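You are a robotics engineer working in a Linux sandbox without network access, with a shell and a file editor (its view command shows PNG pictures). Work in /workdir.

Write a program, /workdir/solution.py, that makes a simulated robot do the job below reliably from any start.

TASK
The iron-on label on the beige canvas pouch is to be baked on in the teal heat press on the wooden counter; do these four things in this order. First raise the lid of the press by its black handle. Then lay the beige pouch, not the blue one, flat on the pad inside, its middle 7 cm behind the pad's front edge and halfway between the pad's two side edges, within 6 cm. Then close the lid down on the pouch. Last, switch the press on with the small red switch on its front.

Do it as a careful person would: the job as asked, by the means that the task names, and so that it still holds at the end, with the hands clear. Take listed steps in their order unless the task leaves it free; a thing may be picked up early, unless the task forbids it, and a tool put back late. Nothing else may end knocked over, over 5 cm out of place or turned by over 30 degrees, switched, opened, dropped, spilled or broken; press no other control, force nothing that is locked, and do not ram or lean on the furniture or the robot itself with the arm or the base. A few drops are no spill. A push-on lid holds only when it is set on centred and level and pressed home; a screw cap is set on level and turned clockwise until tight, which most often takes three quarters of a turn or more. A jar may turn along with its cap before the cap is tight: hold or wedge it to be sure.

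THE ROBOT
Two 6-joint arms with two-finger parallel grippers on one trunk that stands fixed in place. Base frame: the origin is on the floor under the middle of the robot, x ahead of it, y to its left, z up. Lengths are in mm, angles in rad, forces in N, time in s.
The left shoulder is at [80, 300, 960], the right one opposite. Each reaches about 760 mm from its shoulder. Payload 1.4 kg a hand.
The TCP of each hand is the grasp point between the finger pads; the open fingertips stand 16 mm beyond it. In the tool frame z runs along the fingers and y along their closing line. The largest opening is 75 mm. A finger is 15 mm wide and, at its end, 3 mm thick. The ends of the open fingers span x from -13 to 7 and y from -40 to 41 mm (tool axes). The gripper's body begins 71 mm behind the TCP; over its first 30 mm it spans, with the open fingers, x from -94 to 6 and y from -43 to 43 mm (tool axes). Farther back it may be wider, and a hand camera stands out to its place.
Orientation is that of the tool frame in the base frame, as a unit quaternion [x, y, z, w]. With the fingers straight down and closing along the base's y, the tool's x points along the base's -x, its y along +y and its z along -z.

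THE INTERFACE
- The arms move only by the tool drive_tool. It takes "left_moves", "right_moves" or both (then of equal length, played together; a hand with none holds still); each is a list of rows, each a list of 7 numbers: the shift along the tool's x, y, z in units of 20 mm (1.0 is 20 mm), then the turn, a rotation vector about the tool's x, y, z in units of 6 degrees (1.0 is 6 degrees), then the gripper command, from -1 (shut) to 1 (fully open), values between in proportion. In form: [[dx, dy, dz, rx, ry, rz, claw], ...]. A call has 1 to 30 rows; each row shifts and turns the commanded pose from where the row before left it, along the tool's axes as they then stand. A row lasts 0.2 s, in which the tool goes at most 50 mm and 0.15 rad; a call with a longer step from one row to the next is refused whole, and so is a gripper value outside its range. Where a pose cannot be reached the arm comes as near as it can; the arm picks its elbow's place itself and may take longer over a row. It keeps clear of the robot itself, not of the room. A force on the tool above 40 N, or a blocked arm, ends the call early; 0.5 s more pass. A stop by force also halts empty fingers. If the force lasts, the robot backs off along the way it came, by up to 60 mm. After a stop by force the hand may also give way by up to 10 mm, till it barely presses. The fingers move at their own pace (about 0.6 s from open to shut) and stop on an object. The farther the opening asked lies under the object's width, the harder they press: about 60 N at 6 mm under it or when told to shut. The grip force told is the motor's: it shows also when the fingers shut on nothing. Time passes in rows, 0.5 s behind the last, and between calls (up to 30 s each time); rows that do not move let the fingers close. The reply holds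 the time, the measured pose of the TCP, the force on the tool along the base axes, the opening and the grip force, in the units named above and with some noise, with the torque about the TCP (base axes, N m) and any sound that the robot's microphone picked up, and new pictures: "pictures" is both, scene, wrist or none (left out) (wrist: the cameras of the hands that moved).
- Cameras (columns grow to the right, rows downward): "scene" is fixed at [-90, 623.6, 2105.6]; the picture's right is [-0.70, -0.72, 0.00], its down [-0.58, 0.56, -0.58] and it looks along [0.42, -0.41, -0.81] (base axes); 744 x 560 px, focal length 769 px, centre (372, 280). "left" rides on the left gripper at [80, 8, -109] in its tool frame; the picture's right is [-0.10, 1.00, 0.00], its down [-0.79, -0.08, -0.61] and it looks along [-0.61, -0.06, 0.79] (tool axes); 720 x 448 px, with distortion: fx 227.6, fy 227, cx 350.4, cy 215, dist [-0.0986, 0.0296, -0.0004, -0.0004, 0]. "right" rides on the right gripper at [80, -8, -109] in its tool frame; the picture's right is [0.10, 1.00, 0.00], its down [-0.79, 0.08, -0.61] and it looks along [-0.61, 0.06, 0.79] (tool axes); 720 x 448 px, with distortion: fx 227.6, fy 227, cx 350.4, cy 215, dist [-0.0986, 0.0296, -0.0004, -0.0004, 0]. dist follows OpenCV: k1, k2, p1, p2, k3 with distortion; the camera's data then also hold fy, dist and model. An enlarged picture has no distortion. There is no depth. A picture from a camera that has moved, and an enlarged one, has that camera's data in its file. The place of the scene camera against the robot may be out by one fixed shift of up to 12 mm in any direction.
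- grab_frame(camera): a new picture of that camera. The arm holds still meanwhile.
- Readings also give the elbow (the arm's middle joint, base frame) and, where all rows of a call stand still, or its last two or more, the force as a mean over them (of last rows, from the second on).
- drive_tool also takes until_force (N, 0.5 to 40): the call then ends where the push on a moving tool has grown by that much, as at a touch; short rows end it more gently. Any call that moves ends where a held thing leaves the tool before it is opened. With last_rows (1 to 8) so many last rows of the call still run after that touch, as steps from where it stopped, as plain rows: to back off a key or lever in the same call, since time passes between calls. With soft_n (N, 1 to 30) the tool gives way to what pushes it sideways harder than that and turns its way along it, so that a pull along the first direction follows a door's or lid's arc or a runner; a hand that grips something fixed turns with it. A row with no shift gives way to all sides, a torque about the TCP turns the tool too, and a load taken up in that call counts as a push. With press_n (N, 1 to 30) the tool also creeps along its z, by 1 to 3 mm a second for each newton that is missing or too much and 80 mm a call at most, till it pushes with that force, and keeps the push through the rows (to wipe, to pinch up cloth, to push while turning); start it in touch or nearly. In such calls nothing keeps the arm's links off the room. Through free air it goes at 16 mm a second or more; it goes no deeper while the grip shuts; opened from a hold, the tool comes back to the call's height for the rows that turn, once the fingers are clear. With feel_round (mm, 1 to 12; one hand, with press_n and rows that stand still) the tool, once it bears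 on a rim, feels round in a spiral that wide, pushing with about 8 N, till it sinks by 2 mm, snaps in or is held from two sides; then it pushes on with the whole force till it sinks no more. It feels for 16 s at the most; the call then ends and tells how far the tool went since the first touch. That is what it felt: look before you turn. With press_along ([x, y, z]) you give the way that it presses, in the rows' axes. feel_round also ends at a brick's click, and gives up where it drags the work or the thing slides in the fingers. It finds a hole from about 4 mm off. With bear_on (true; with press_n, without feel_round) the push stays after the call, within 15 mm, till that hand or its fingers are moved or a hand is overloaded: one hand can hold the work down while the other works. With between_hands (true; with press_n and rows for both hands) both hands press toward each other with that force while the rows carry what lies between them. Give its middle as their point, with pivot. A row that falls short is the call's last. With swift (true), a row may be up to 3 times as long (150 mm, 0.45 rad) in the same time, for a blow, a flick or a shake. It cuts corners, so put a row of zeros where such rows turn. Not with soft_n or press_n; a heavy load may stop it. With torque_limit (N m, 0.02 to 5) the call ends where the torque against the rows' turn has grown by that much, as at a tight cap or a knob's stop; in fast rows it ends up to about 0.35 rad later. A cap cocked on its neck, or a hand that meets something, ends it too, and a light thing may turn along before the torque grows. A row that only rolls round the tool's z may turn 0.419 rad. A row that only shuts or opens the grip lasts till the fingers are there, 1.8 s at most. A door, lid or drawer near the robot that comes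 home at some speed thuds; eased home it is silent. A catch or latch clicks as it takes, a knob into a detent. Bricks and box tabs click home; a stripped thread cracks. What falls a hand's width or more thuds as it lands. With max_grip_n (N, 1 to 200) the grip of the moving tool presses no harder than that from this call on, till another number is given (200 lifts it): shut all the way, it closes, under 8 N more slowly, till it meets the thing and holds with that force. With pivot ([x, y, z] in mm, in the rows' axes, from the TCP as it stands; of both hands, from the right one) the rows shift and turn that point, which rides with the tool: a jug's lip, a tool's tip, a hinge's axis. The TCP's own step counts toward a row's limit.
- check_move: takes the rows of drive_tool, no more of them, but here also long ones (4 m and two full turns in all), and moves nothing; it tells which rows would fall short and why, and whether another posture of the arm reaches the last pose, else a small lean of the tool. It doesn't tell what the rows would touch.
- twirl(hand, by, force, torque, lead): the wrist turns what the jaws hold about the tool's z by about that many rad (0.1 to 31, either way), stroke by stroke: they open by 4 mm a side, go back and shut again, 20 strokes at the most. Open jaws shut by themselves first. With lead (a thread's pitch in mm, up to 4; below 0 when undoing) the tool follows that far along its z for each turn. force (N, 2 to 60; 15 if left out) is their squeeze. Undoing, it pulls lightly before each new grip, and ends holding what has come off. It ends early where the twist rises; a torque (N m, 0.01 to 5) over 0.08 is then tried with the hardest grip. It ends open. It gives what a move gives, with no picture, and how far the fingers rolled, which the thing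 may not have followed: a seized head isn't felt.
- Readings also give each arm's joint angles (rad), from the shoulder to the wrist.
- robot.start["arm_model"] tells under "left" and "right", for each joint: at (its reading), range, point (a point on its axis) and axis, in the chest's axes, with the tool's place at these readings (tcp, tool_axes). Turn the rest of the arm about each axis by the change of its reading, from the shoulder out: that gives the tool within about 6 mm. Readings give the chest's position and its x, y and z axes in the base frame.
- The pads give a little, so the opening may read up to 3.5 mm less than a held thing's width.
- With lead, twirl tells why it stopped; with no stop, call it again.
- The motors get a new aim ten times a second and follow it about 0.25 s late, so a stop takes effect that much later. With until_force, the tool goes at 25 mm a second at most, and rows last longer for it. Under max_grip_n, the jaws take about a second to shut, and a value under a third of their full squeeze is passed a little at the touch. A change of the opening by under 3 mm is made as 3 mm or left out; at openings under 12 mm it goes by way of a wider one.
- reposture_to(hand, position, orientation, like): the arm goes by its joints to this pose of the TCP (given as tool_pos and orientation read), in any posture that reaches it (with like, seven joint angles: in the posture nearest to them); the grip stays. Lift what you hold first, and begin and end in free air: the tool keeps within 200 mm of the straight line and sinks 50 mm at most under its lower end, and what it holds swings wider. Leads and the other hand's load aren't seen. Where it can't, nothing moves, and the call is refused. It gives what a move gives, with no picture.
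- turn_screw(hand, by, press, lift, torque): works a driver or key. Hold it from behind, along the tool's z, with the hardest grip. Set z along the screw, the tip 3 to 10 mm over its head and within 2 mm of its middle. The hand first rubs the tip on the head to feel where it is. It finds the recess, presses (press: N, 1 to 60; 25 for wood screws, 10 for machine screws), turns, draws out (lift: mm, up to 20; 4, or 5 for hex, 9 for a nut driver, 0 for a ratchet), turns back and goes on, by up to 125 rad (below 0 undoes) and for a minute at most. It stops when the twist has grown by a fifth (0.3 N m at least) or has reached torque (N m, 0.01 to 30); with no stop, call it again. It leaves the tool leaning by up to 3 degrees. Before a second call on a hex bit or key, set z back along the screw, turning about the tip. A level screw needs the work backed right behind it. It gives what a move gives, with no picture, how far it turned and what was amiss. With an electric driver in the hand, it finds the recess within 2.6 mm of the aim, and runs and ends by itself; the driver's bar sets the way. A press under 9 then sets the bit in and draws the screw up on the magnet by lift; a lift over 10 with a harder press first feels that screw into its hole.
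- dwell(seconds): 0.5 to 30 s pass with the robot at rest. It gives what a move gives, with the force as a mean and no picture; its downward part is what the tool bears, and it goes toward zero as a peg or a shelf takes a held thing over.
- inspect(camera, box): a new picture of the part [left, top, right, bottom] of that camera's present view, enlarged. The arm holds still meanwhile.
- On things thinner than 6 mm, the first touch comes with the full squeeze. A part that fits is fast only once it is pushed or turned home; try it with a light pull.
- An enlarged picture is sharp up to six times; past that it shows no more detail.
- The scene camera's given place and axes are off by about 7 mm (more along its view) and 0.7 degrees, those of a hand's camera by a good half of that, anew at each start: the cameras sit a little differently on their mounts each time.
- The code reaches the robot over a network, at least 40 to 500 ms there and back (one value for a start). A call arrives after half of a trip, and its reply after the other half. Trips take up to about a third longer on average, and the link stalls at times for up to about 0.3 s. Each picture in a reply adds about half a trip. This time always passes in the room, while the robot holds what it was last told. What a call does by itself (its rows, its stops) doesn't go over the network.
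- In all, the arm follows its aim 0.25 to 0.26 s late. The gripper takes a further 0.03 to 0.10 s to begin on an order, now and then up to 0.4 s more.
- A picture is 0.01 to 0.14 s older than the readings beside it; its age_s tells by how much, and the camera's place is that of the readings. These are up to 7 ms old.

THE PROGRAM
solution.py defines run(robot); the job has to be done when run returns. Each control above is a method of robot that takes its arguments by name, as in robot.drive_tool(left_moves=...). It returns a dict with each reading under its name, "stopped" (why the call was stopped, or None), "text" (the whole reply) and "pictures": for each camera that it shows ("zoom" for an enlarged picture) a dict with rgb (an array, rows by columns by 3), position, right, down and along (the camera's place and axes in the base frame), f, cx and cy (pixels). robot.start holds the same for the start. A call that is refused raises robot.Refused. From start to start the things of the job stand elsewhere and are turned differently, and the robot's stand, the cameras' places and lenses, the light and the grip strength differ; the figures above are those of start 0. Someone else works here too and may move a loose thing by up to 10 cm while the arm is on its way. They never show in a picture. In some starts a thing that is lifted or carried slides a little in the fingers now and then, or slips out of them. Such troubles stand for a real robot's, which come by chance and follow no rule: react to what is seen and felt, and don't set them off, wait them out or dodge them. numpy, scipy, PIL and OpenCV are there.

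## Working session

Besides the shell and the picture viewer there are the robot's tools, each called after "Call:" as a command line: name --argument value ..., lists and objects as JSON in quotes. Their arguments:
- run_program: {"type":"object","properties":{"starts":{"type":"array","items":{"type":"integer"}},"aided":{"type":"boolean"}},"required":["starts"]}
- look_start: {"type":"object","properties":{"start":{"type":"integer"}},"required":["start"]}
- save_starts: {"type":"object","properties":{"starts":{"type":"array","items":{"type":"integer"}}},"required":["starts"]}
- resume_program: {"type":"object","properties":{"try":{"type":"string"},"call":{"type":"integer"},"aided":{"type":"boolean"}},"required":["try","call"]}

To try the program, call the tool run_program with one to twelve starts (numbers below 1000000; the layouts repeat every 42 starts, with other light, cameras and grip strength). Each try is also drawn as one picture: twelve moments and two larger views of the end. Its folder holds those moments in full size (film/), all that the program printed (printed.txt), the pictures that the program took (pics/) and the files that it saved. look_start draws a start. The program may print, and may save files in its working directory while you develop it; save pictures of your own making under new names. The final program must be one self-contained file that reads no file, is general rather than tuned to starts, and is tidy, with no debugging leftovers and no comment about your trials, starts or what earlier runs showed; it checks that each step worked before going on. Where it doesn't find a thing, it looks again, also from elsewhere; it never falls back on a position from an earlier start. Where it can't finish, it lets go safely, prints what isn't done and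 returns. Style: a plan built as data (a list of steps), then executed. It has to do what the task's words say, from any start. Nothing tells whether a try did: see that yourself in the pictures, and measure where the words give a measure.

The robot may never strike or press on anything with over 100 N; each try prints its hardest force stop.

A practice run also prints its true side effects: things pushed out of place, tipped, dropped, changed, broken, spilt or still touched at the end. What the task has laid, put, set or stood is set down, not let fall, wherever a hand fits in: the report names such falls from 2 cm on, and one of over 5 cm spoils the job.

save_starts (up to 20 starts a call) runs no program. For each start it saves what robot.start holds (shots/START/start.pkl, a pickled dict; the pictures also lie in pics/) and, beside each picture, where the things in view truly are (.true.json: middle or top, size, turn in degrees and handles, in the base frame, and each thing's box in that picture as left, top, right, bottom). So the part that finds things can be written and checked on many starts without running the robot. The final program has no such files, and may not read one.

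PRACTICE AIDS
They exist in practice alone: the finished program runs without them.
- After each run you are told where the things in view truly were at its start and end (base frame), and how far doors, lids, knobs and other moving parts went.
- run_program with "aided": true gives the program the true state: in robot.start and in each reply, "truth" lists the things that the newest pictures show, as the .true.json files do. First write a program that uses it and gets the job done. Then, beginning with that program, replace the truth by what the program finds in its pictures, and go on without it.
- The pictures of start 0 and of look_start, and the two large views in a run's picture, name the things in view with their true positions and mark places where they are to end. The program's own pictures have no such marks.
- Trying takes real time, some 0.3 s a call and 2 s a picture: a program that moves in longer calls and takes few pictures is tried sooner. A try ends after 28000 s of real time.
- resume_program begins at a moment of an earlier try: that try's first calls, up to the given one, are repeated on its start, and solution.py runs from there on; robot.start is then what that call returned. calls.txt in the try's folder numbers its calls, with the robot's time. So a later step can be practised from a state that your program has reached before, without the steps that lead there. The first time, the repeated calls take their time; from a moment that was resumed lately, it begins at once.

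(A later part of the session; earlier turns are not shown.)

```bash
cd /workdir; sed -n 1,520p dev/main.py
```

```text
"""Bake the iron-on label onto the beige pouch in the heat press.

The job is the list PLAN at the end of this file: raise the lid, lay the pouch on the pad, close
the lid, switch on. Every step is repeated until a picture shows that it is done.

Places are given in the press's frame, in mm: u runs from its front to its back, v to the left and
w up, from the middle of its front edge on the counter. The scene camera finds that frame. The
arms' readings are some degrees and millimetres off, so before each touch the hand's own camera is
matched to a model of the press and the pouch, which tells where the hand truly is.
"""
import itertools
from collections import Counter, namedtuple
from functools import partial

import cv2
import numpy as np
from scipy.ndimage import map_coordinates
from scipy.spatial.transform import Rotation

U, V, W = np.eye(3)

# The press, the counter and the pouch (mm, degrees).
MIDDLE = np.array([190.0, 0.0, 90.0])
HINGE = np.array([360.0, 0.0, 130.0])
BAR = np.array([-30.0, 0.0, 170.0])
BAR_WIDTH = 19.0
PAD_FRONT, PAD_BACK, PAD_HALF_WIDTH, PAD_TOP = 30.0, 280.0, 140.0, 75.0
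SWITCH_PIVOT = np.array([0.0, -120.0, 28.0])
SWITCH_ON = 40.0
TRIM_WIDTH = 12.0
POUCH_HALF = np.array([90.0, 75.0, 3.0])
LABEL_HALF = 52.5

# The job.
GOAL = np.array([PAD_FRONT + 70.0, 0.0])
GOAL_AIMED, GOAL_ALLOWED = 28.0, 50.0
LID_AIM, LID_OPEN, LID_SHUT = 53.0, 46.0, 0.8
SWITCH_LIFTS = (15.0, 20.0, 25.0)

# Forces (N).
CATCH_FORCES, SHUTTING_FORCE = (21.0, 25.0, 30.0), 13.0
LID_DRAG = 4.0
SLIDE_PRESS, SLIDE_DRAG = 7.0, 3.0
SWITCH_FORCE = 3.0

# Handling the pouch (mm).
SAFE_INSIDE = (30.0, 45.0)
EDGE_GAP, PAD_GAP = 10.0, 7.0
CARRY_HEIGHT = 38.0
SLIDE_COST = 3.0
SLIDE_PITCHES = (30, 54, 59, 64)  # Half-way between flat and steep, the fingertips have little hold.
SEARCH_SPOTS = [(40, -300, 0), (120, 0, PAD_TOP), (200, -300, 0), (60, -480, 0)]

# The gripper (mm).
FINGER_TIP = 16.0
FULL_OPENING = 75.0
EMPTY = 1.5

# The arms' joints (rad, N m/rad).
PARKED = np.array([0.9, -0.6, 2.1, 0.6, 1.57, 0.0])
SLACK = np.radians([0.2, 0.8, 0.5, 0.45, 0.3, 0.25])
MOST_LEAD = SLACK + np.radians(0.6)
STIFFNESS = np.array([80.0, 80.0, 80.0, 40.0, 10.0, 10.0])


class Setback(Exception):
    """An attempt cannot go on."""


class Undone(Exception):
    """What the step before has done holds no longer."""


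# ---------------------------------------------------------------------------------- geometry

def unit(vector):
    return np.asarray(vector, float) / np.linalg.norm(vector)


def turn(axis, angle):
    """The matrix of a turn by angle (rad) about a unit axis."""
    x, y, z = axis
    skew = np.array([[0, -z, y], [z, 0, -x], [-y, x, 0]])
    return np.eye(3) + np.sin(angle) * skew + (1 - np.cos(angle)) * skew @ skew


def angle_about(axis, a, b):
    """The turn about a unit axis that brings vector a over vector b."""
    return np.arctan2(axis @ np.cross(a, b), a @ b - (a @ axis) * (b @ axis))


def rotation_vector(matrix):
    return Rotation.from_matrix(matrix).as_rotvec()


def tool_axes(pitch, yaw, side, across=None):
    """Fingers pitched down and yawed left (degrees), closing up and down or square to `across`.

    The hand's camera is on the left for side 1 and on the right for side -1.
    """
    z = turn(W, np.radians(yaw)) @ turn(V, np.radians(pitch)) @ U
    y = side * unit(np.cross(z, np.cross(W, z) if across is None else across))
    return np.column_stack([np.cross(y, z), y, z])


def between(start, end, step, step_angle, least=0):
    """Poses along the straight way from one pose (left out) to another."""
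    (p0, r0), (p1, r1) = start, end
    spin = rotation_vector(r0.T @ r1)
    count = int(max(np.linalg.norm(p1 - p0) / step, np.linalg.norm(spin) / step_angle, least)) + 1
    shares = np.arange(1, count + 1) / count
    turns = Rotation.from_rotvec(shares[:, None] * spin).as_matrix()
    return [(p0 + share * (p1 - p0), r0 @ part) for share, part in zip(shares, turns)]


# ------------------------------------------------------------------------------------- model

Box = namedtuple("Box", "name tone centre axes half rounding")
POUCH_KEYS = ("pouch_u", "pouch_v", "pouch_w", "pouch_yaw")


def bar_at(lid):
    return HINGE + turn(V, np.radians(lid)) @ (BAR - HINGE)


def pouch_pose(state):
    return (np.array([state["pouch_u"], state["pouch_v"], state["pouch_w"]]),
            turn(W, np.radians(state["pouch_yaw"])))


def without_pouch(state):
    return {key: value for key, value in state.items() if key not in POUCH_KEYS}


def model(state):
    """The press, and the pouch if its place is known, as boxes with rounded edges.

    The state holds the angles of lid and switch, the u of the counter's edge and the pouch's pose.
    """
    def box(name, tone, low, high, rounding, axes=np.eye(3), pivot=HINGE):
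        low, high = np.array(low, float), np.array(high, float)
        centre = pivot + axes @ ((low + high) / 2 - pivot)
        return Box(name, tone, centre, axes, (high - low) / 2, rounding)

    lid = turn(V, np.radians(state["lid"]))
    lever = turn(V, np.radians(state["switch"] - SWITCH_ON / 2))
    boxes = [
        box("base", "teal", (0, -150, 0), (410, 150, 56), 9),
        box("pad", "red", (PAD_FRONT, -PAD_HALF_WIDTH, 56), (PAD_BACK, PAD_HALF_WIDTH, PAD_TOP), 1.5),
        box("post", "teal", (336, -60, 48), (410, 60, 121), 9),
        box("dial", None, (-20, -65, 17), (0, -35, 47), 3),
        box("switch", "red", (-22, -127, 25), (0, -113, 31), 1.5, lever, SWITCH_PIVOT),
        box("platen", None, (30, -140, 81), (280, 140, 97), 1, lid),
        box("lid", "teal", (29, -141, 93), (281, 141, 125), 10, lid),
        box("beam", None, (150, -30, 125), (370, 30, 143), 3, lid),
        box("bar", "black", (-39.5, -75, 160.5), (-20.5, 75, 179.5), 9.4, lid),
    ]
    root = np.array([60.0, 0.0, 128.0])
    slope = turn(V, angle_about(V, U, root - BAR))
    for v in (-80, 80):
        centre = HINGE + lid @ ((root + BAR) / 2 + v * V - HINGE)
        boxes.append(Box("leg", "black", centre, lid @ slope, np.array([48, 9.5, 9.5]), 9.4))
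    if "pouch_u" in state:
        centre, axes = pouch_pose(state)
        boxes.append(Box("pouch", None, centre, axes, POUCH_HALF, 0.5))
        boxes.append(Box("label", "label", centre + 3.1 * W, axes,
                         np.array([LABEL_HALF, LABEL_HALF, 0.1]), 0.0))
    boxes.append(box("trim", "trim", (state["edge"], -600, -0.1), (state["edge"] + TRIM_WIDTH, 170, 0), 0))
    return boxes


def stacked(boxes):
    return Box(*(np.array(column) for column in zip(*boxes)))


def first_hit(eye, rays, boxes, skip=None):
    """For each ray, the share of its length at which it first enters a box, and that box's number."""
    start = np.einsum("bi,bij->bj", eye - boxes.centre, boxes.axes)
    way = np.einsum("ni,bij->nbj", rays, boxes.axes) + 1e-9
    half = np.maximum(boxes.half - 1 - 0.2 * boxes.rounding[:, None], 0)
    low, high = (-half - start) / way, (half - start) / way
    enter, leave = np.minimum(low, high).max(2), np.maximum(low, high).min(2)
    enter[(enter >= leave) | (enter < 0)] = np.inf
    if skip is not None:
        enter[np.arange(len(rays)), skip] = np.inf
    return enter.min(1), enter.argmin(1)


def distances(points, boxes):
    """The distance of each point from the nearest box; below zero inside one."""
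    excess = np.abs(np.einsum("nbi,bij->nbj", points[:, None] - boxes.centre, boxes.axes)) - boxes.half
    return (np.linalg.norm(np.maximum(excess, 0), axis=2) + np.minimum(excess.max(2), 0)).min(1)


def gripper_hulls(opening):
    """Corner points, in tool axes, of the two fingers, the gripper's body and its motor."""
    outline = [(7, 16, 3), (-13, 16, 3), (8, -12, 13), (-25, -12, 13), (-50, -32, 20),
               (8, -58, 30), (-40, -58, 30), (-92, -45, 25), (-92, -58, 30)]
    fingers = [np.array([(x, side * (opening / 2 + y), z) for x, z, thick in outline for y in (0, thick)])
               for side in (-1, 1)]
    body = np.array(list(itertools.product((6, -44, -94), (-43, 0, 43), (-60, -101))), float)
    motor = np.array(list(itertools.product((-14, -74), (-30, 30), (-101, -135))), float)
    return fingers + [body, motor]


# ------------------------------------------------------------------------------------ vision

TONES = ("teal", "red", "black", "trim", "label")
CAMERA_KEYS = ("shift_u", "shift_v", "shift_w", "turn_u", "turn_v", "turn_w")
Match = namedtuple("Match", "state names good weights")


class View:
    """A picture and the pose in the press's frame that its camera is believed to have.

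    A fit corrects that pose by a shift (mm) and a turn (degrees) about `pivot`.
    """

    def __init__(self, picture, eye, axes, pivot=None):
        self.picture, self.eye, self.axes = picture, eye, axes
        self.pivot = eye if pivot is None else pivot
        self.rgb = cv2.GaussianBlur(picture["rgb"].astype(np.float32), (0, 0), 0.7)
        self.open = np.pad(np.ones(np.subtract(self.rgb.shape[:2], 6), np.uint8), 3)
        red, green, blue = self.rgb.transpose(2, 0, 1) + 5
        total = red + green + blue
        grey = 1.5 - 10 * np.ptp(self.rgb, axis=2) / total
        self.tones = np.stack([
            np.clip((green - red) / total / 0.14 + 0.1, 0, 1) * np.clip(2.6 - 20 * (blue - green) / total, 0, 1),
            np.clip(((red - 2 * green + blue) / total - 0.08) / 0.12, 0, 1),
            np.clip((380 - total) / 150, 0, 1) * np.clip(grey, 0, 1),
            -1.5 * np.log(total),
            (np.log(blue) - 0.5 * np.log(red)) / 0.25,
        ])

    def hide(self, points):
        """Leave out the part of the picture that a convex thing covers."""
        pixels, _ = self.project(points)
        hull = cv2.convexHull(np.clip(pixels, -5000, 5000).astype(np.int32))
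        cv2.fillConvexPoly(self.open, hull, 0)
        cv2.polylines(self.open, [hull], True, 0, 12)

    def pose(self, correction):
        """Place and axes of the camera after a correction, or after each of a stack of them."""
        spin = Rotation.from_rotvec(np.radians(correction[..., 3:])).as_matrix()
        return self.pivot + correction[..., :3] + spin @ (self.eye - self.pivot), spin @ self.axes

    def project(self, points, correction=np.zeros(6)):
        """The pixels of points, and whether each lies in the open part of the picture."""
        eye, axes = self.pose(correction)
        local = (points - eye[..., None, :]) @ axes
        flat = local[..., :2] / np.maximum(local[..., 2:], 1.0)
        square = (flat ** 2).sum(-1, keepdims=True)
        k1, k2 = self.picture.get("dist", (0, 0))[:2]
        focal = [self.picture["f"], self.picture.get("fy", self.picture["f"])]
        bounded = np.minimum(square, 5)
        pixels = flat * (1 + k1 * bounded + k2 * bounded ** 2) * focal + [self.picture["cx"], self.picture["cy"]]
        return pixels, (local[..., 2] > 10) & (self.open[self.index(pixels)] > 0)

    def index(self, pixels):
        rows, columns = self.open.shape
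        return (np.clip(pixels[..., 1], 0, rows - 1).astype(int),
                np.clip(pixels[..., 0], 0, columns - 1).astype(int))

    def sample(self, image, pixels):
        return map_coordinates(image, [pixels[..., 1] - 0.5, pixels[..., 0] - 0.5], order=1, mode="nearest")


def camera_axes(picture):
    return np.column_stack([picture[key] for key in ("right", "down", "along")])


def correction_in(state):
    return np.array([state.get(key, 0.0) for key in CAMERA_KEYS])


class Outline:
    """Points on the model's contours that a camera can see, each with the tone on its inner side."""

    def __init__(self, view, state, spacing=10.0):
        self.view = view
        self.eye = view.pose(correction_in(state))[0]
        boxes = model(state)
        rows = []
        for number, box in enumerate(boxes):
            seen_from = (self.eye - box.centre) @ box.axes
            for along, *signs in itertools.product(range(3), (-1, 1), (-1, 1)):
                others = [(along + 1) % 3, (along + 2) % 3]
                facing = signs * seen_from[others] > box.half[others]
                length = box.half[along] - box.rounding
                outer_trim = box.name == "trim" and (along != 1 or signs[1] < 0)
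                if box.tone and facing[0] != facing[1] and length > 1 and not outer_trim:
                    count = max(3, int(2 * length / spacing))
                    spots = np.zeros((count, 3))
                    spots[:, others] = signs
                    spots[:, along] = 0.95 * ((np.arange(count) + 0.5) / count * 2 - 1)
                    rows += [(number, along, *spot) for spot in spots]
        self.rows = np.array(rows)
        self.rows = self.rows[self.stands_out(stacked(boxes), state)]
        owners = self.rows[:, 0].astype(int)
        self.names = np.array([box.name for box in boxes])[owners]
        self.tones = np.array([TONES.index(boxes[owner].tone) for owner in owners], int)
        self.points, outward, along = self.place(state)
        correction = correction_in(state)
        self.pixels, self.inside = view.project(self.points, correction)
        tangent = view.project(self.points + along, correction)[0] - self.pixels
        scale = np.linalg.norm(tangent, axis=1) + 1e-9
        self.weights = np.clip(1.5 * scale, 0.2, 2.0)
        normal = tangent[:, ::-1] * [1, -1] / scale[:, None]
        away = view.project(self.points + outward, correction)[0] - self.pixels
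        self.normals = normal * np.sign((normal * away).sum(1, keepdims=True))

    def place(self, state):
        """The contour points for a state, with their outward and lengthwise directions."""
        boxes = stacked(model(state))
        owner, along = self.rows[:, :2].astype(int).T
        axes, rounding, spots = boxes.axes[owner], boxes.rounding[owner, None], self.rows[:, 2:]
        core = boxes.centre[owner] + np.einsum("nij,nj->ni", axes, spots * (boxes.half[owner] - rounding))
        lengthwise = axes[np.arange(len(owner)), :, along]
        corner = np.einsum("nij,nj->ni", axes, spots * (np.arange(3) != along[:, None]))
        outward = np.cross(lengthwise, core - self.eye)
        outward /= np.linalg.norm(outward, axis=1, keepdims=True)
        outward *= np.sign((outward * corner).sum(1, keepdims=True))
        return core + rounding * outward, outward, lengthwise

    def stands_out(self, boxes, state):
        """Which points are neither covered nor seen against a box of their own tone."""
        points, outward, _ = self.place(state)
        owner = self.rows[:, 0].astype(int)
        rays = points + 0.3 * outward - self.eye
        nearest, other = first_hit(self.eye, rays, boxes, skip=owner)
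        alike = np.isfinite(nearest) & (boxes.tone[other] == boxes.tone[owner])
        return (nearest > 1 - 3 / np.linalg.norm(rays, axis=1)) & ~alike

    def agreement(self, corrections, reach):
        """For each correction of the camera, how well the tones change across the contours."""
        pixels, inside = self.view.project(self.points, corrections)
        total = 0
        for share in (0.4, 1.0):
            inner, outer = (self.view.tones[(self.tones, *self.view.index(pixels + sign * share * reach * self.normals))]
                            for sign in (-1, 1))
            total = total + np.clip(inner - outer, -0.5, 1)
        return (total * inside) @ self.weights / 2

    def search(self, reach):
        """The picture's edge within reach (pixels) of each point, and whether there is one."""
        offsets = np.arange(-reach - 3, reach + 3.1, 0.5)
        lines = self.pixels[:, None] + offsets[:, None] * self.normals[:, None]
        profile = np.zeros(lines.shape[:2])
        for tone in set(self.tones):
            profile[self.tones == tone] = self.view.sample(self.view.tones[tone], lines[self.tones == tone])
        kernel = np.r_[np.ones(6), 0, -np.ones(6)] / 6
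        drop = np.lib.stride_tricks.sliding_window_view(profile, len(kernel), axis=1) @ kernel
        drop *= self.view.open[self.view.index(lines[:, 6:-6])]
        best = (np.minimum(drop, 0.7 + 0.3 * drop) * (1 - 0.3 * np.abs(offsets[6:-6]) / reach)).argmax(1)
        found = self.inside & (drop[np.arange(len(best)), best] > 0.3)
        fine = offsets[6:-6][best, None] + np.arange(-3, 3.1, 0.5)
        lines = self.pixels[:, None] + fine[..., None] * self.normals[:, None]
        colours = np.stack([self.view.sample(self.view.rgb[..., k], lines) for k in range(3)], -1)
        change = np.einsum("nsc,nc->ns", np.diff(colours, axis=1), colours[:, -1] - colours[:, 0])
        weight = np.maximum(change, 0) ** 2 + 1e-9
        return (weight * (fine[:, 1:] - 0.25)).sum(1) / weight.sum(1), found


def refine(view, state, prior, spread, reaches):
    """Move the values named in spread until the model's contours lie on the picture's edges.

    Each is held to its value in prior by its spread, a standard deviation.
    """
    keys = list(spread)
    sigma = np.array([spread[key] for key in keys])
    mean = np.array([prior.get(key, 0.0) for key in keys])
    state = {**dict.fromkeys(keys, 0.0), **state}
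    for reach in reaches:
        outline = Outline(view, state)
        offsets, found = outline.search(reach)

        def displacement(key):
            trial = {**state, key: state[key] + 0.05}
            points = outline.points if key in CAMERA_KEYS else outline.place(trial)[0]
            pixels = view.project(points, correction_in(trial))[0]
            return ((pixels - outline.pixels) * outline.normals).sum(1)[found] / 0.05

        slopes = np.column_stack([displacement(key) for key in keys])
        values, offsets = np.array([state[key] for key in keys]), offsets[found]
        trust = outline.weights[found] / max(1.5, reach / 3) ** 2
        step = np.zeros(len(keys))
        for scale in (1, 0.6, 0.4, 0.25, 0.25):
            weight = trust / (1 + ((offsets - slopes @ step) / (scale * reach)) ** 2)
            step = np.linalg.solve(slopes.T * weight @ slopes + np.diag(sigma ** -2.0),
                                   slopes.T * weight @ offsets + (mean - values) / sigma ** 2)
        state.update(zip(keys, values + step))
    outline = Outline(view, state)
    offsets, found = outline.search(4)
    good = found & (np.abs(offsets) < 1.8)
    return Match(state, *(column[outline.inside] for column in (outline.names, good, outline.weights)))


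def camera_spread(shift, angle):
    return dict(zip(CAMERA_KEYS, [shift] * 3 + [angle] * 3))


def register(view, state, spread):
    """Fit a camera that may be far off: draw corrections, breed the best, refine the leaders."""
    sigma = np.array([spread[key] for key in CAMERA_KEYS])
    outline = Outline(view, state, spacing=20.0)
    random = np.random.default_rng(0)
    drawn = random.normal(size=(2500, 6)) * sigma
    for reach, scatter in ((16, 0.3), (10, 0.15), (6, 0.0)):
        score = outline.agreement(drawn, reach) - 0.7 * ((drawn / sigma) ** 2).sum(1)
        leaders = drawn[np.argsort(-score)[:30]]
        drawn = np.repeat(leaders, 50, axis=0) + random.normal(size=(1500, 6)) * sigma * scatter
    matches = [refine(view, {**state, **dict(zip(CAMERA_KEYS, start))}, state, spread, (14, 10, 7, 5, 4))
               for start in [np.zeros(6), *leaders[:12:3]]]
    return max(matches, key=lambda match: merit(match, sigma))


def merit(match, sigma):
    return match.weights @ np.where(match.good, 1, -0.3) - ((correction_in(match.state) / sigma) ** 2).sum()


def scan(view, state, key, values):
    """Of the given values for one entry of the state, the one that suits the picture best."""
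    return max(values, key=lambda value: Outline(view, {**state, key: value}).agreement(correction_in(state), 4))


def find_press(picture):
    """The origin and axes of the press's frame from one picture, or None."""
    eye, axes = picture["position"], camera_axes(picture)
    view = View(picture, eye, axes)
    state = {"lid": 0.0, "switch": 0.0, "edge": -70.0}
    teal = cv2.morphologyEx((view.tones[0] > 0.6).astype(np.uint8), cv2.MORPH_CLOSE, np.ones((9, 9)))
    _, _, stats, centres = cv2.connectedComponentsWithStats(teal)
    shifts = np.array([(u, v, 0, 0, 0, 0) for u in range(-45, 46, 15) for v in range(-45, 46, 15)], float)
    guesses = []
    for column, row in centres[1:][np.argsort(-stats[1:, cv2.CC_STAT_AREA])[:3]]:
        ray = axes @ [(column - picture["cx"]) / picture["f"], (row - picture["cy"]) / picture["f"], 1]
        for height in (750, 850, 950):
            middle = eye + ray * (height + MIDDLE[2] - eye[2]) / ray[2]
            if ray[2] > 0 or np.linalg.norm(middle[:2]) > 1300:
                continue
            for yaw in np.arctan2(middle[1], middle[0]) + np.radians(np.arange(-84, 85, 6)):
                frame = turn(W, yaw)
                origin = middle - frame @ MIDDLE
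                view.eye = view.pivot = (eye - origin) @ frame
                view.axes = frame.T @ axes
                score = Outline(view, state, spacing=20.0).agreement(shifts, 8)
                guesses.append((score.max(), view.eye + shifts[score.argmax(), :3], view.axes))
    best = None
    for _, view.eye, view.axes in sorted(guesses, key=lambda guess: -guess[0])[:5]:
        view.pivot = MIDDLE
        spread = {**camera_spread(50, 0.7), "turn_w": 6}
        match = refine(view, state, state, spread, (14, 10, 7, 5, 4, 3))
        if best is None or match.good.sum() > best[0].good.sum():
            best = match, *view.pose(correction_in(match.state))
    if best is None or best[0].good.sum() < 90:
        return None
    _, local_eye, local_axes = best
    frame = axes @ local_axes.T
    middle = eye + frame @ (MIDDLE - local_eye)
    frame = turn(W, np.arctan2(frame[1, 0], frame[0, 0]))
    return middle - frame @ MIDDLE, frame


def label_spots(view, state, level, u_range, v_range):
    """Where, on a level surface, a pale square lies within a warmer rim: (score, u, v, yaw).

    The other pouch's label lies within a bluer rim and so does not count.
    """
    cell = 4.0
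    us, vs = np.arange(*u_range, cell), np.arange(*v_range, cell)
    grid = np.stack(np.meshgrid(us, vs, [level], indexing="ij"), -1).reshape(-1, 3)
    pixels, inside = view.project(grid, correction_in(state))
    red, green, blue = (view.sample(view.rgb[..., k], pixels).reshape(len(us), -1) + 5 for k in range(3))
    usable = (inside.reshape(red.shape) & (red > 75) & (green < 1.12 * red) & (green > 0.62 * red)
              & (blue < 1.25 * red)).astype(np.float32)
    paleness = np.log(blue) - 0.75 * np.log(red)

    def moments(kernel):
        share, first, second = (cv2.filter2D(usable * paleness ** power, -1, kernel / kernel.sum(),
                                             borderType=cv2.BORDER_CONSTANT) for power in range(3))
        mean = first / np.maximum(share, 1e-3)
        return share, mean, np.sqrt(np.maximum(second / np.maximum(share, 1e-3) - mean ** 2, 0))

    a, b = np.mgrid[-27:28, -27:28] * cell
    scores, yaws = [], np.arange(0, 90, 7.5)
    for cos, sin in zip(np.cos(np.radians(yaws)), np.sin(np.radians(yaws))):
        distance = np.maximum(np.abs(a * cos + b * sin), np.abs(b * cos - a * sin))
        inner = moments((distance < LABEL_HALF - 5).astype(np.float32))
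        rim = moments(((distance > LABEL_HALF + 5) & (distance < POUCH_HALF[1] - 2)).astype(np.float32))
        seen = np.minimum(inner[0], rim[0]).clip(0)
        scores.append((seen > 0.35) * seen ** 0.5 * (inner[1] - rim[1]) / (inner[2] + rim[2] + 0.08))
    scores = np.array(scores)
    spots = []
    for _ in range(3):
        k, i, j = np.unravel_index(scores.argmax(), scores.shape)
        if scores[k, i, j] > 0.5:
            spots.append((scores[k, i, j], us[i], vs[j], yaws[k]))
        scores[:, max(i - 15, 0):i + 16, max(j - 15, 0):j + 16] = 0
    return spots


def rim_colours(view, state, yaw):
    """Going outward along yaw: the change of colour from label to rim, and where a short side ends.

    None if too little of that side is in view.
    """
    centre, axes = pouch_pose({**state, "pouch_yaw": yaw})
    correction = correction_in(state)
    eye = view.pose(correction)[0]
    press = stacked(model(without_pouch(state)))
    colours, visible = [], True
    for distance in (LABEL_HALF - 9, POUCH_HALF[1] - 10, POUCH_HALF[1] + 8):
        strip = [(distance + a, b, POUCH_HALF[2]) for a in (-3, 0, 3) for b in range(-45, 46, 3)]
        points = centre + np.array(strip) @ axes.T
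        pixels, inside = view.project(points, correction)
        visible = visible & inside & (first_hit(eye, points - eye, press)[0] > 0.99)
        colours.append(np.log(view.rgb[view.index(pixels)] + 5))
    return np.median(np.diff(colours, axis=0)[:, visible], axis=1) if visible.sum() > 20 else None
```

```bash
cd /workdir; sed -n 520,960p dev/main.py
```

```text
def pouch_yaw(view, state):
    """Which way the pouch's length runs, given its label; None unless a beige rim is seen round it."""
    steps = [[], []]
    for quarter in range(4):
        changes = rim_colours(view, state, state["pouch_yaw"] + 90 * quarter)
        if changes is not None:
            (red, _, blue), further = changes
            if -0.8 < red < -0.02 and -0.7 < blue - red < -0.08:
                steps[quarter % 2].append(np.linalg.norm(further - 0.7 * further.mean()))
    if sum(map(len, steps)) < 3:
        return None
    least = [min(pair) for pair in steps]
    if max(least) < 1.7 * min(least) + 0.005:
        return None
    return state["pouch_yaw"] + 90 * np.argmin(least)


def pouch_spread(shift, angle):
    return {"pouch_u": shift, "pouch_v": shift, "pouch_yaw": angle}


def shows_label(match, least):
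    label = match.good[match.names == "label"]
    return label.sum() >= max(least, 0.6 * len(label))


def find_pouch(view, state, spread):
    """A match with the beige pouch on the counter or on the pad, or None."""
    state = without_pouch(state)
    surfaces = [(0.0, (state["edge"] - 80, 520), (-800, 200))]
    if state["lid"] > 20:
        surfaces.append((PAD_TOP, (PAD_FRONT - 90, PAD_BACK + 20), (-220, 220)))
    spots = [(*spot, level) for level, *ranges in surfaces
             for spot in label_spots(view, state, level + 2 * POUCH_HALF[2], *ranges)]
    for _, u, v, yaw, level in sorted(spots, reverse=True):
        guess = {**state, **dict(zip(POUCH_KEYS, (u, v, level + POUCH_HALF[2], yaw)))}
        prior = {key: value for key, value in guess.items() if key not in CAMERA_KEYS}
        match = refine(view, guess, prior, {**spread, **pouch_spread(40, 15)}, (12, 9, 7, 5, 4))
        match.state["pouch_yaw"] = pouch_yaw(view, match.state) if shows_label(match, 20) else None
        if match.state["pouch_yaw"] is not None:
            return match
    return None


# -------------------------------------------------------------------------------------- arms

class Chain:
    """An arm's six joints in the press's frame, from the robot's own model of them."""

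    def __init__(self, start, hand, origin, frame):
        data = start["arm_model"][hand]
        chest = frame.T @ np.array(start["chest axes"]).T
        offset = (np.array(start["chest position"]) - origin) @ frame
        self.moving = [k for k, (low, high) in enumerate(data["range"]) if high > low]
        self.home = np.array(data["at"])[self.moving]
        self.low, self.high = np.array(data["range"])[self.moving].T
        self.points = offset + np.array(data["point"])[self.moving] @ chest.T
        self.axes = np.array([unit(chest @ data["axis"][k]) for k in self.moving])
        self.tcp = offset + chest @ data["tcp"]
        self.tool = Rotation.from_matrix(chest @ np.array(data["tool_axes"]).T).as_matrix()
        self.straight = self.home[2] - angle_about(self.axes[1], *np.diff(self.points[1:4], axis=0))

    def forward(self, joints):
        """The tool's pose, and each joint's axis as a point and a direction."""
        spin, shift, points, axes = np.eye(3), np.zeros(3), [], []
        for point, axis, angle in zip(self.points, self.axes, joints - self.home):
            points.append(shift + spin @ point)
            axes.append(spin @ axis)
            spin = spin @ turn(axis, angle)
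            shift = points[-1] - spin @ point
        return (shift + spin @ self.tcp, spin @ self.tool), np.array(points), np.array(axes)

    def give(self, joints, force):
        """How far the aims must lie beyond the soft joints for the tool to push with a force (N)."""
        (position, _), points, axes = self.forward(joints)
        return np.cross(axes, position - points) @ force / 1000 / STIFFNESS

    def inverse(self, position, axes):
        """The joint angles for a pose, elbow up, or None if it is too far away."""
        at, about, across = self.points, self.axes, self.axes[1]
        wrist_home = at[5] + about[5] * ((at[4] - at[5]) @ about[5])
        spin = axes @ self.tool.T
        wrist = position + spin @ (wrist_home - self.tcp)
        swing = angle_about(about[0], wrist_home - at[0], wrist - at[0])
        back = turn(about[0], -swing)
        wrist, pointing = at[0] + back @ (wrist - at[0]), back @ spin @ about[5]
        yaw = ((np.arcsin(np.clip(pointing @ across, -1, 1)) - np.arcsin(about[5] @ across))
               * np.sign(np.cross(about[4], about[5]) @ across))
        tilt = angle_about(across, turn(about[4], yaw) @ about[5], pointing)
        span = wrist - turn(across, tilt) @ (wrist_home - at[3]) - at[1]
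        upper, fore = at[2] - at[1], at[3] - at[2]
        cosine = (span @ span - upper @ upper - fore @ fore) / (2 * np.linalg.norm(upper) * np.linalg.norm(fore))
        if abs(cosine) > 1:
            return None
        elbow = np.arccos(cosine) - angle_about(across, upper, fore)
        lift = angle_about(across, upper + turn(across, elbow) @ fore, span)
        rest = (turn(across, tilt) @ turn(about[4], yaw)).T @ back @ spin
        roll = angle_about(about[5], about[4], rest @ about[4])
        joints = self.home + [swing, lift, elbow, tilt - lift - elbow, yaw, roll]
        middle = (self.low + self.high) / 2
        return (joints - middle + np.pi) % (2 * np.pi) - np.pi + middle

    def margin(self, joints):
        """How far (rad) the joints are from their stops, and the arm from being stretched out."""
        return min((joints - self.low).min(), (self.high - joints).min(), joints[2] - self.straight - 0.25)


class Arm:
    """One arm. Its poses are true ones: the readings with the correction that its camera found."""

    def __init__(self, cell, hand):
        self.cell, self.hand = cell, hand
        self.chain = Chain(cell.robot.start, hand, cell.origin, cell.frame)
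        self.shift, self.spin, self.doubt = np.zeros(3), np.eye(3), 18.0
        outward = np.sign(self.chain.axes[0] @ W) * (1 if hand == "left" else -1)
        self.parked = PARKED * [outward, 1, 1, 1, 1, 1]
        self.aim, self.aim_is_exact = self.joints, False
        self.opening = FULL_OPENING
        self.load = None
        self.way_back = None

    def read(self, name):
        return self.cell.readings[f"{self.hand}_{name}"]

    @property
    def joints(self):
        return np.array(self.read("joint angles"))[self.chain.moving]

    @property
    def pose(self):
        position = (np.array(self.read("tool_pos")) - self.cell.origin) @ self.cell.frame
        axes = self.cell.frame.T @ Rotation.from_quat(self.read("orientation")).as_matrix()
        return position + self.shift, self.spin @ axes

    def pose_at(self, joints):
        position, axes = self.chain.forward(joints)[0]
        return position + self.shift, self.spin @ axes

    def solve(self, pose, margin=0.02):
        joints = self.chain.inverse(pose[0] - self.shift, self.spin.T @ pose[1])
        return joints if joints is not None and self.chain.margin(joints) > margin else None

    def is_near(self, pose, distance, angle):
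        position, axes = self.pose
        return (np.linalg.norm(pose[0] - position) < distance
                and np.linalg.norm(rotation_vector(axes.T @ pose[1])) < np.radians(angle))

    def spheres(self, joints, opening, tips=True):
        """Centres and radii of spheres that cover the arm from its elbow on."""
        (position, axes), at, _ = self.chain.forward(joints)
        wrist = at[5] + axes[:, 2] * ((at[4] - at[5]) @ axes[:, 2])
        links = np.vstack([np.linspace(at[2], at[3], 6), wrist, wrist + 1.8 * (at[4] - wrist)])
        hand = np.vstack(gripper_hulls(opening) + [[(85, 0, -113), (40, 0, -120), (-44, 0, -135)]])
        radii = np.r_[np.full(len(links), 44), np.zeros(len(hand) - 3), 24, 15, 35]
        keep = np.r_[np.full(len(links), True), tips | (hand[:, 2] < -70) | (hand[:, 0] < -45)]
        centres = np.vstack([links - position, hand @ axes.T]) @ self.spin.T + position + self.shift
        return centres[keep], radii[keep]

    def room(self, joints, opening, boxes, tips=True):
        """The gap between the arm and the nearest box."""
        centres, radii = self.spheres(joints, opening, tips)
        return (distances(centres, boxes) - radii).min()

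    def aims(self, poses, step, pushes=None):
        """The joints' aims that take the tool through poses, step (mm) at a time, pushing as given (N).

        A joint sticks until its aim leads it by its slack, so each is led the way it is to go.
        """
        last, joints, force = self.pose, self.joints, np.zeros(3)
        lead, aims = np.clip(self.aim - joints, -MOST_LEAD, MOST_LEAD), []
        for pose, push in zip(poses, np.zeros((len(poses), 3)) if pushes is None else pushes):
            way = between(last, pose, step, min(0.13, step / 120), 6 * np.linalg.norm(push - force) / step)
            for last, force in zip(way, np.linspace(force, push, len(way) + 1)[1:]):
                target = self.solve(last, margin=-0.2)
                if target is None:
                    raise Setback(f"the {self.hand} arm does not reach that far")
                lead = np.clip(lead + 10 * (target - joints), np.minimum(lead, -SLACK), np.maximum(lead, SLACK))
                joints = target
                aim = joints + lead + self.chain.give(joints, force)
                aims.append(np.clip(aim, self.chain.low + 0.005, self.chain.high - 0.005))
        return aims

    def drive(self, aims, **options):
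        """Play the joints' aims as rows; why the arm stopped, or None."""
        rows, last = [], self.chain.forward(self.aim)[0]
        claw = 2 * self.opening / FULL_OPENING - 1
        for aim in aims:
            for position, axes in between(last, self.chain.forward(aim)[0], 48, 0.14):
                row = [*(position - last[0]) @ last[1] / 20, *np.degrees(rotation_vector(last[1].T @ axes)) / 6, claw]
                rows.append((np.round(row, 5).tolist(), aim))
                last = position, axes
        for first in range(0, len(rows), 30):
            moves, goals = zip(*rows[first:first + 30])
            reply = self.cell.call("drive_tool", **{f"{self.hand}_moves": list(moves)}, **options)
            self.aim = self.joints if reply["stopped"] else goals[-1]
            self.aim_is_exact &= not reply["stopped"] and "out of reach" not in reply["text"]
            if reply["stopped"]:
                return reply["stopped"]
        return None

    def settle(self):
        """Rows count from the commanded pose, which a stop leaves in doubt: set it to where the tool is."""
        if not self.aim_is_exact:
            self.aim = self.joints
            reply = self.cell.call("reposture_to", hand=self.hand, position=self.read("tool_pos"),
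                                   orientation=self.read("orientation"), like=self.read("joint angles"))
            self.aim_is_exact = not reply["stopped"]

    def follow(self, poses, step=25, pushes=None):
        stopped = self.drive(self.aims(poses, step, pushes))
        if stopped:
            raise Setback(stopped)

    def push(self, force, step):
        """Build up a force (N) where the tool is; a stop against what holds it is no fault."""
        self.drive(self.aims([self.pose], step, [force]))

    def reach(self, pose, step=12, tolerance=2.5):
        """Go straight to a pose, then make up for what the soft joints left out."""
        self.follow([pose], step)
        for _ in range(3):
            if self.is_near(pose, tolerance, 1.5):
                break
            self.follow([pose], 2)

    def grip(self, opening, force=200):
        self.opening = opening
        for _ in range(2):
            if not self.drive([self.aim], max_grip_n=force):
                break

    def route(self, goal, opening):
        """Joint angles along a free way to a goal: the direct one, or one by way of a tucked arm."""
        start = self.joints
        boxes = self.cell.obstacles(self.cell.state, [arm for arm in self.cell.arms if arm is not self])
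        ends = [(self.pose_at(joints)[0], self.room(joints, opening, boxes)) for joints in (start, goal)]

        def is_free(joints):
            position = self.pose_at(joints)[0]
            wanted = min(30, *(room + 0.15 * np.linalg.norm(position - end) for end, room in ends))
            return self.room(joints, opening, boxes) > wanted - 3

        random = np.random.default_rng(0)
        ways = [[start, goal]]
        for share in np.repeat(np.linspace(0.1, 1, 10), 25):
            vias = []
            for end in (start, goal):
                tucked = np.r_[end[0], PARKED[1:5], end[5]]
                via = end + share * random.uniform(0, 1.3, 6) * (tucked - end) + random.normal(0, 0.25 * share, 6)
                vias.append(np.clip(via, self.chain.low + 0.1, self.chain.high - 0.1))
            ways.append([start, *vias, goal])
        for way in sorted(ways, key=lambda way: np.linalg.norm(np.diff(way, axis=0), axis=1).sum()):
            path = np.vstack([np.linspace(a, b, int(np.abs(b - a).max() / 0.06) + 2)[1:]
                              for a, b in zip(way, way[1:])])
            if all(map(is_free, path[::5])) and all(map(is_free, path)):
                return path
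        raise Setback(f"the {self.hand} arm has no free way")

    def travel(self, goal, opening):
        self.settle()
        path = self.route(goal, max(opening, self.opening))
        self.opening = opening
        self.follow([self.pose_at(joints) for joints in path], 42)

    def is_parked(self):
        return np.abs(self.joints - self.parked).max() < 0.3

    def park(self):
        if not self.is_parked():
            self.travel(self.parked, self.opening)

    def let_go(self):
        """Put down what the hand holds, open it and draw it back from the work."""
        if self.way_back is None:
            return
        (poses, opening, retreat), self.way_back = self.way_back, None
        if self.read("width") > EMPTY:
            self.drive(self.aims(poses, 12))
        self.grip(opening)
        self.load = None
        position, axes = self.pose
        self.drive(self.aims([(position + shift, axes) for shift in retreat], 14))


# -------------------------------------------------------------------------------------- cell

Move = namedtuple("Move", "cost arm opening poses lids", defaults=[None])


class Cell:
    """The robot, and what it knows of the press and the pouch."""

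    def __init__(self, robot):
        self.robot, self.readings, self.clicks = robot, dict(robot.start), 0
        self.origin, self.frame = self.locate_press()
        self.arms = [Arm(self, hand) for hand in ("left", "right")]
        self.tried = Counter()
        self.state = {"lid": 0.0, "switch": 0.0, "edge": -70.0}
        view = self.view("scene")
        fit = refine(view, self.state, self.state, camera_spread(10, 1), (7, 5, 4, 3)).state
        self.scene_correction = {key: fit[key] for key in CAMERA_KEYS}
        fit["edge"] = scan(view, fit, "edge", np.arange(-160, -20, 2.0))
        self.state["edge"] = refine(view, fit, fit, {"edge": 5}, (4, 3)).state["edge"]
        self.survey()

    def call(self, control, **arguments):
        reply = getattr(self.robot, control)(**arguments)
        self.readings.update(reply)
        self.clicks += "click" in reply["text"]
        return reply

    def picture(self, camera):
        return self.call("grab_frame", camera=camera)["pictures"][camera]

    def locate_press(self):
        """Seek the press with each camera, raising the hands between the rounds."""
        for _ in range(3):
            for camera in ("scene", "left", "right"):
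                found = find_press(self.picture(camera))
                if found:
                    return found
            rise = {f"{hand}_moves": [[*Rotation.from_quat(self.readings[f"{hand}_orientation"]).inv()
                                       .apply([-0.3, 0, 1]).tolist(), 0, 0, 0, 1]] * 4 for hand in ("left", "right")}
            self.call("drive_tool", **rise)
        raise Setback("the press is not to be seen")

    def view(self, camera, arm=None):
        picture = self.picture(camera)
        eye, axes = (picture["position"] - self.origin) @ self.frame, self.frame.T @ camera_axes(picture)
        if arm is None:
            return View(picture, eye, axes, MIDDLE)
        position, tool = arm.pose
        view = View(picture, position + arm.spin @ (eye + arm.shift - position), arm.spin @ axes, position)
        for hull in gripper_hulls(arm.read("width")) + ([] if arm.load is None else [arm.load]):
            view.hide(position + hull @ tool.T)
        return view

    def survey(self):
        """Measure lid and pouch with the scene camera; whether it saw the pouch."""
        view = self.view("scene")
        state = {**without_pouch(self.state), **self.scene_correction}
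        state["lid"] = scan(view, state, "lid", [state["lid"], *np.arange(0, 58, 2.0)])
        match = refine(view, state, state, {"lid": 2}, (5, 4, 3))
        if match.good[np.isin(match.names, ("lid", "leg", "bar"))].sum() >= 22:
            self.state["lid"] = match.state["lid"]
        held = any(arm.load is not None for arm in self.arms)
        match = None if held else find_pouch(view, {**state, "lid": self.state["lid"]}, {})
        if match:
            self.state.update({key: match.state[key] for key in POUCH_KEYS})
        return match is not None

    def look(self, arm):
        """Measure with the scene camera and the hand's: the hand's true pose, lid, switch and pouch."""
        seen = self.survey()
        view = self.view(arm.hand, arm)
        spread = {**camera_spread(arm.doubt, arm.doubt / 4), "lid": 0.7}
        if seen:
            match = register(view, self.state, {**spread, **pouch_spread(2.5, 1)})
        else:
            match = register(view, without_pouch(self.state), spread)
            found = None if arm.load is not None else find_pouch(view, match.state, spread)
            if found is None and "pouch_u" in self.state:
                kept = refine(view, {**self.state, **match.state}, self.state,
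                              {**spread, **pouch_spread(3, 1.5)}, (9, 7, 5, 4))
                found = kept if shows_label(kept, 12) else None
            match = found or match
        if match.weights @ match.good < max(25, 0.35 * match.weights.sum()):
            raise Setback(f"the {arm.hand} hand's picture does not show the press clearly")
        correction = correction_in(match.state)
        arm.shift = arm.shift + correction[:3]
        arm.spin = Rotation.from_rotvec(np.radians(correction[3:])).as_matrix() @ arm.spin
        arm.doubt = 10.0
        self.state = {key: value for key, value in match.state.items() if key not in CAMERA_KEYS}
        return view, match

    def obstacles(self, state, arms=()):
        """The press, the counter, room for what else stands on it, the robot's trunk and given arms."""
        def block(low, high, origin=np.zeros(3), axes=np.eye(3)):
            low, high = np.array(low, float), np.array(high, float)
            return Box("", None, origin + axes @ (low + high) / 2, axes, (high - low) / 2, 0)

        edge, base = state["edge"], (-self.origin @ self.frame, self.frame.T)
        boxes = model(state) + [
            block((edge, -2000, -900), (700, 2000, 0)),
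            block((edge + 30, 230, 0), (700, 2000, 140)),
            block((edge, -2000, 0), (700, -490, 25)),
            block((-90, -390, 0), (150, 390, 900), *base),
            block((-60, -60, 0), (60, 60, 2100), *base),
        ]
        for arm in arms:
            centres, radii = arm.spheres(arm.joints, arm.opening)
            boxes += [block(centre - 45, centre + 45) for centre in [*centres[radii > 0], arm.pose[0]]]
        return stacked(boxes)

    def choose(self, plan, keys):
        """Of the moves that plan makes from the keys, the one that suits an arm best: (cost, key, move)."""
        best, scenery = (np.inf, None, None), {}
        moves = [(move.cost + self.tried[plan.__name__, key], key, move)
                 for key in keys for move in [plan(*key)] if move]
        for cost, key, move in sorted(moves, key=lambda entry: entry[0]):
            if cost >= best[0]:
                break
            arm, postures = move.arm, []
            for pose in move.poses:
                postures.append(arm.solve(pose))
                if postures[-1] is None:
                    break
            if postures[-1] is None:
                continue
            margin = min(map(arm.chain.margin, postures))
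            cost += 4 * max(0, 1 - margin / 0.35) ** 2 + 0.15 * np.abs(postures[0] - arm.joints).max()
            cost += 0 if arm.is_near(move.poses[0], 60, 10) else 1
            if cost >= best[0]:
                continue
            room = np.inf
            for joints, lid in zip(postures, move.lids or [self.state["lid"]] * len(postures)):
                if lid not in scenery:
                    scenery[lid] = self.obstacles({**without_pouch(self.state), "lid": lid})
                room = min(room, arm.room(joints, move.opening, scenery[lid], tips=False))
            cost += 4 * max(0, 1 - room / 25) ** 2
            if room > 4 and cost < best[0]:
                best = cost, key, move
        return best

    def approach(self, plan, keys):
        """Take a hand to the viewpoint of the best move and look; choose again until the choice stands."""
        looked = None
        for _ in range(4):
            _, key, move = self.choose(plan, keys)
            if move is None:
                raise Setback("no arm can reach it")
            if move.arm is looked and move.arm.is_near(move.poses[0], 60, 10):
                self.tried[plan.__name__, key] += 0.4
                return key, move
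            for arm in self.arms:
                if arm is not move.arm:
                    arm.park()
            try:
                move.arm.travel(move.arm.solve(move.poses[0]), move.opening)
                self.look(move.arm)
```

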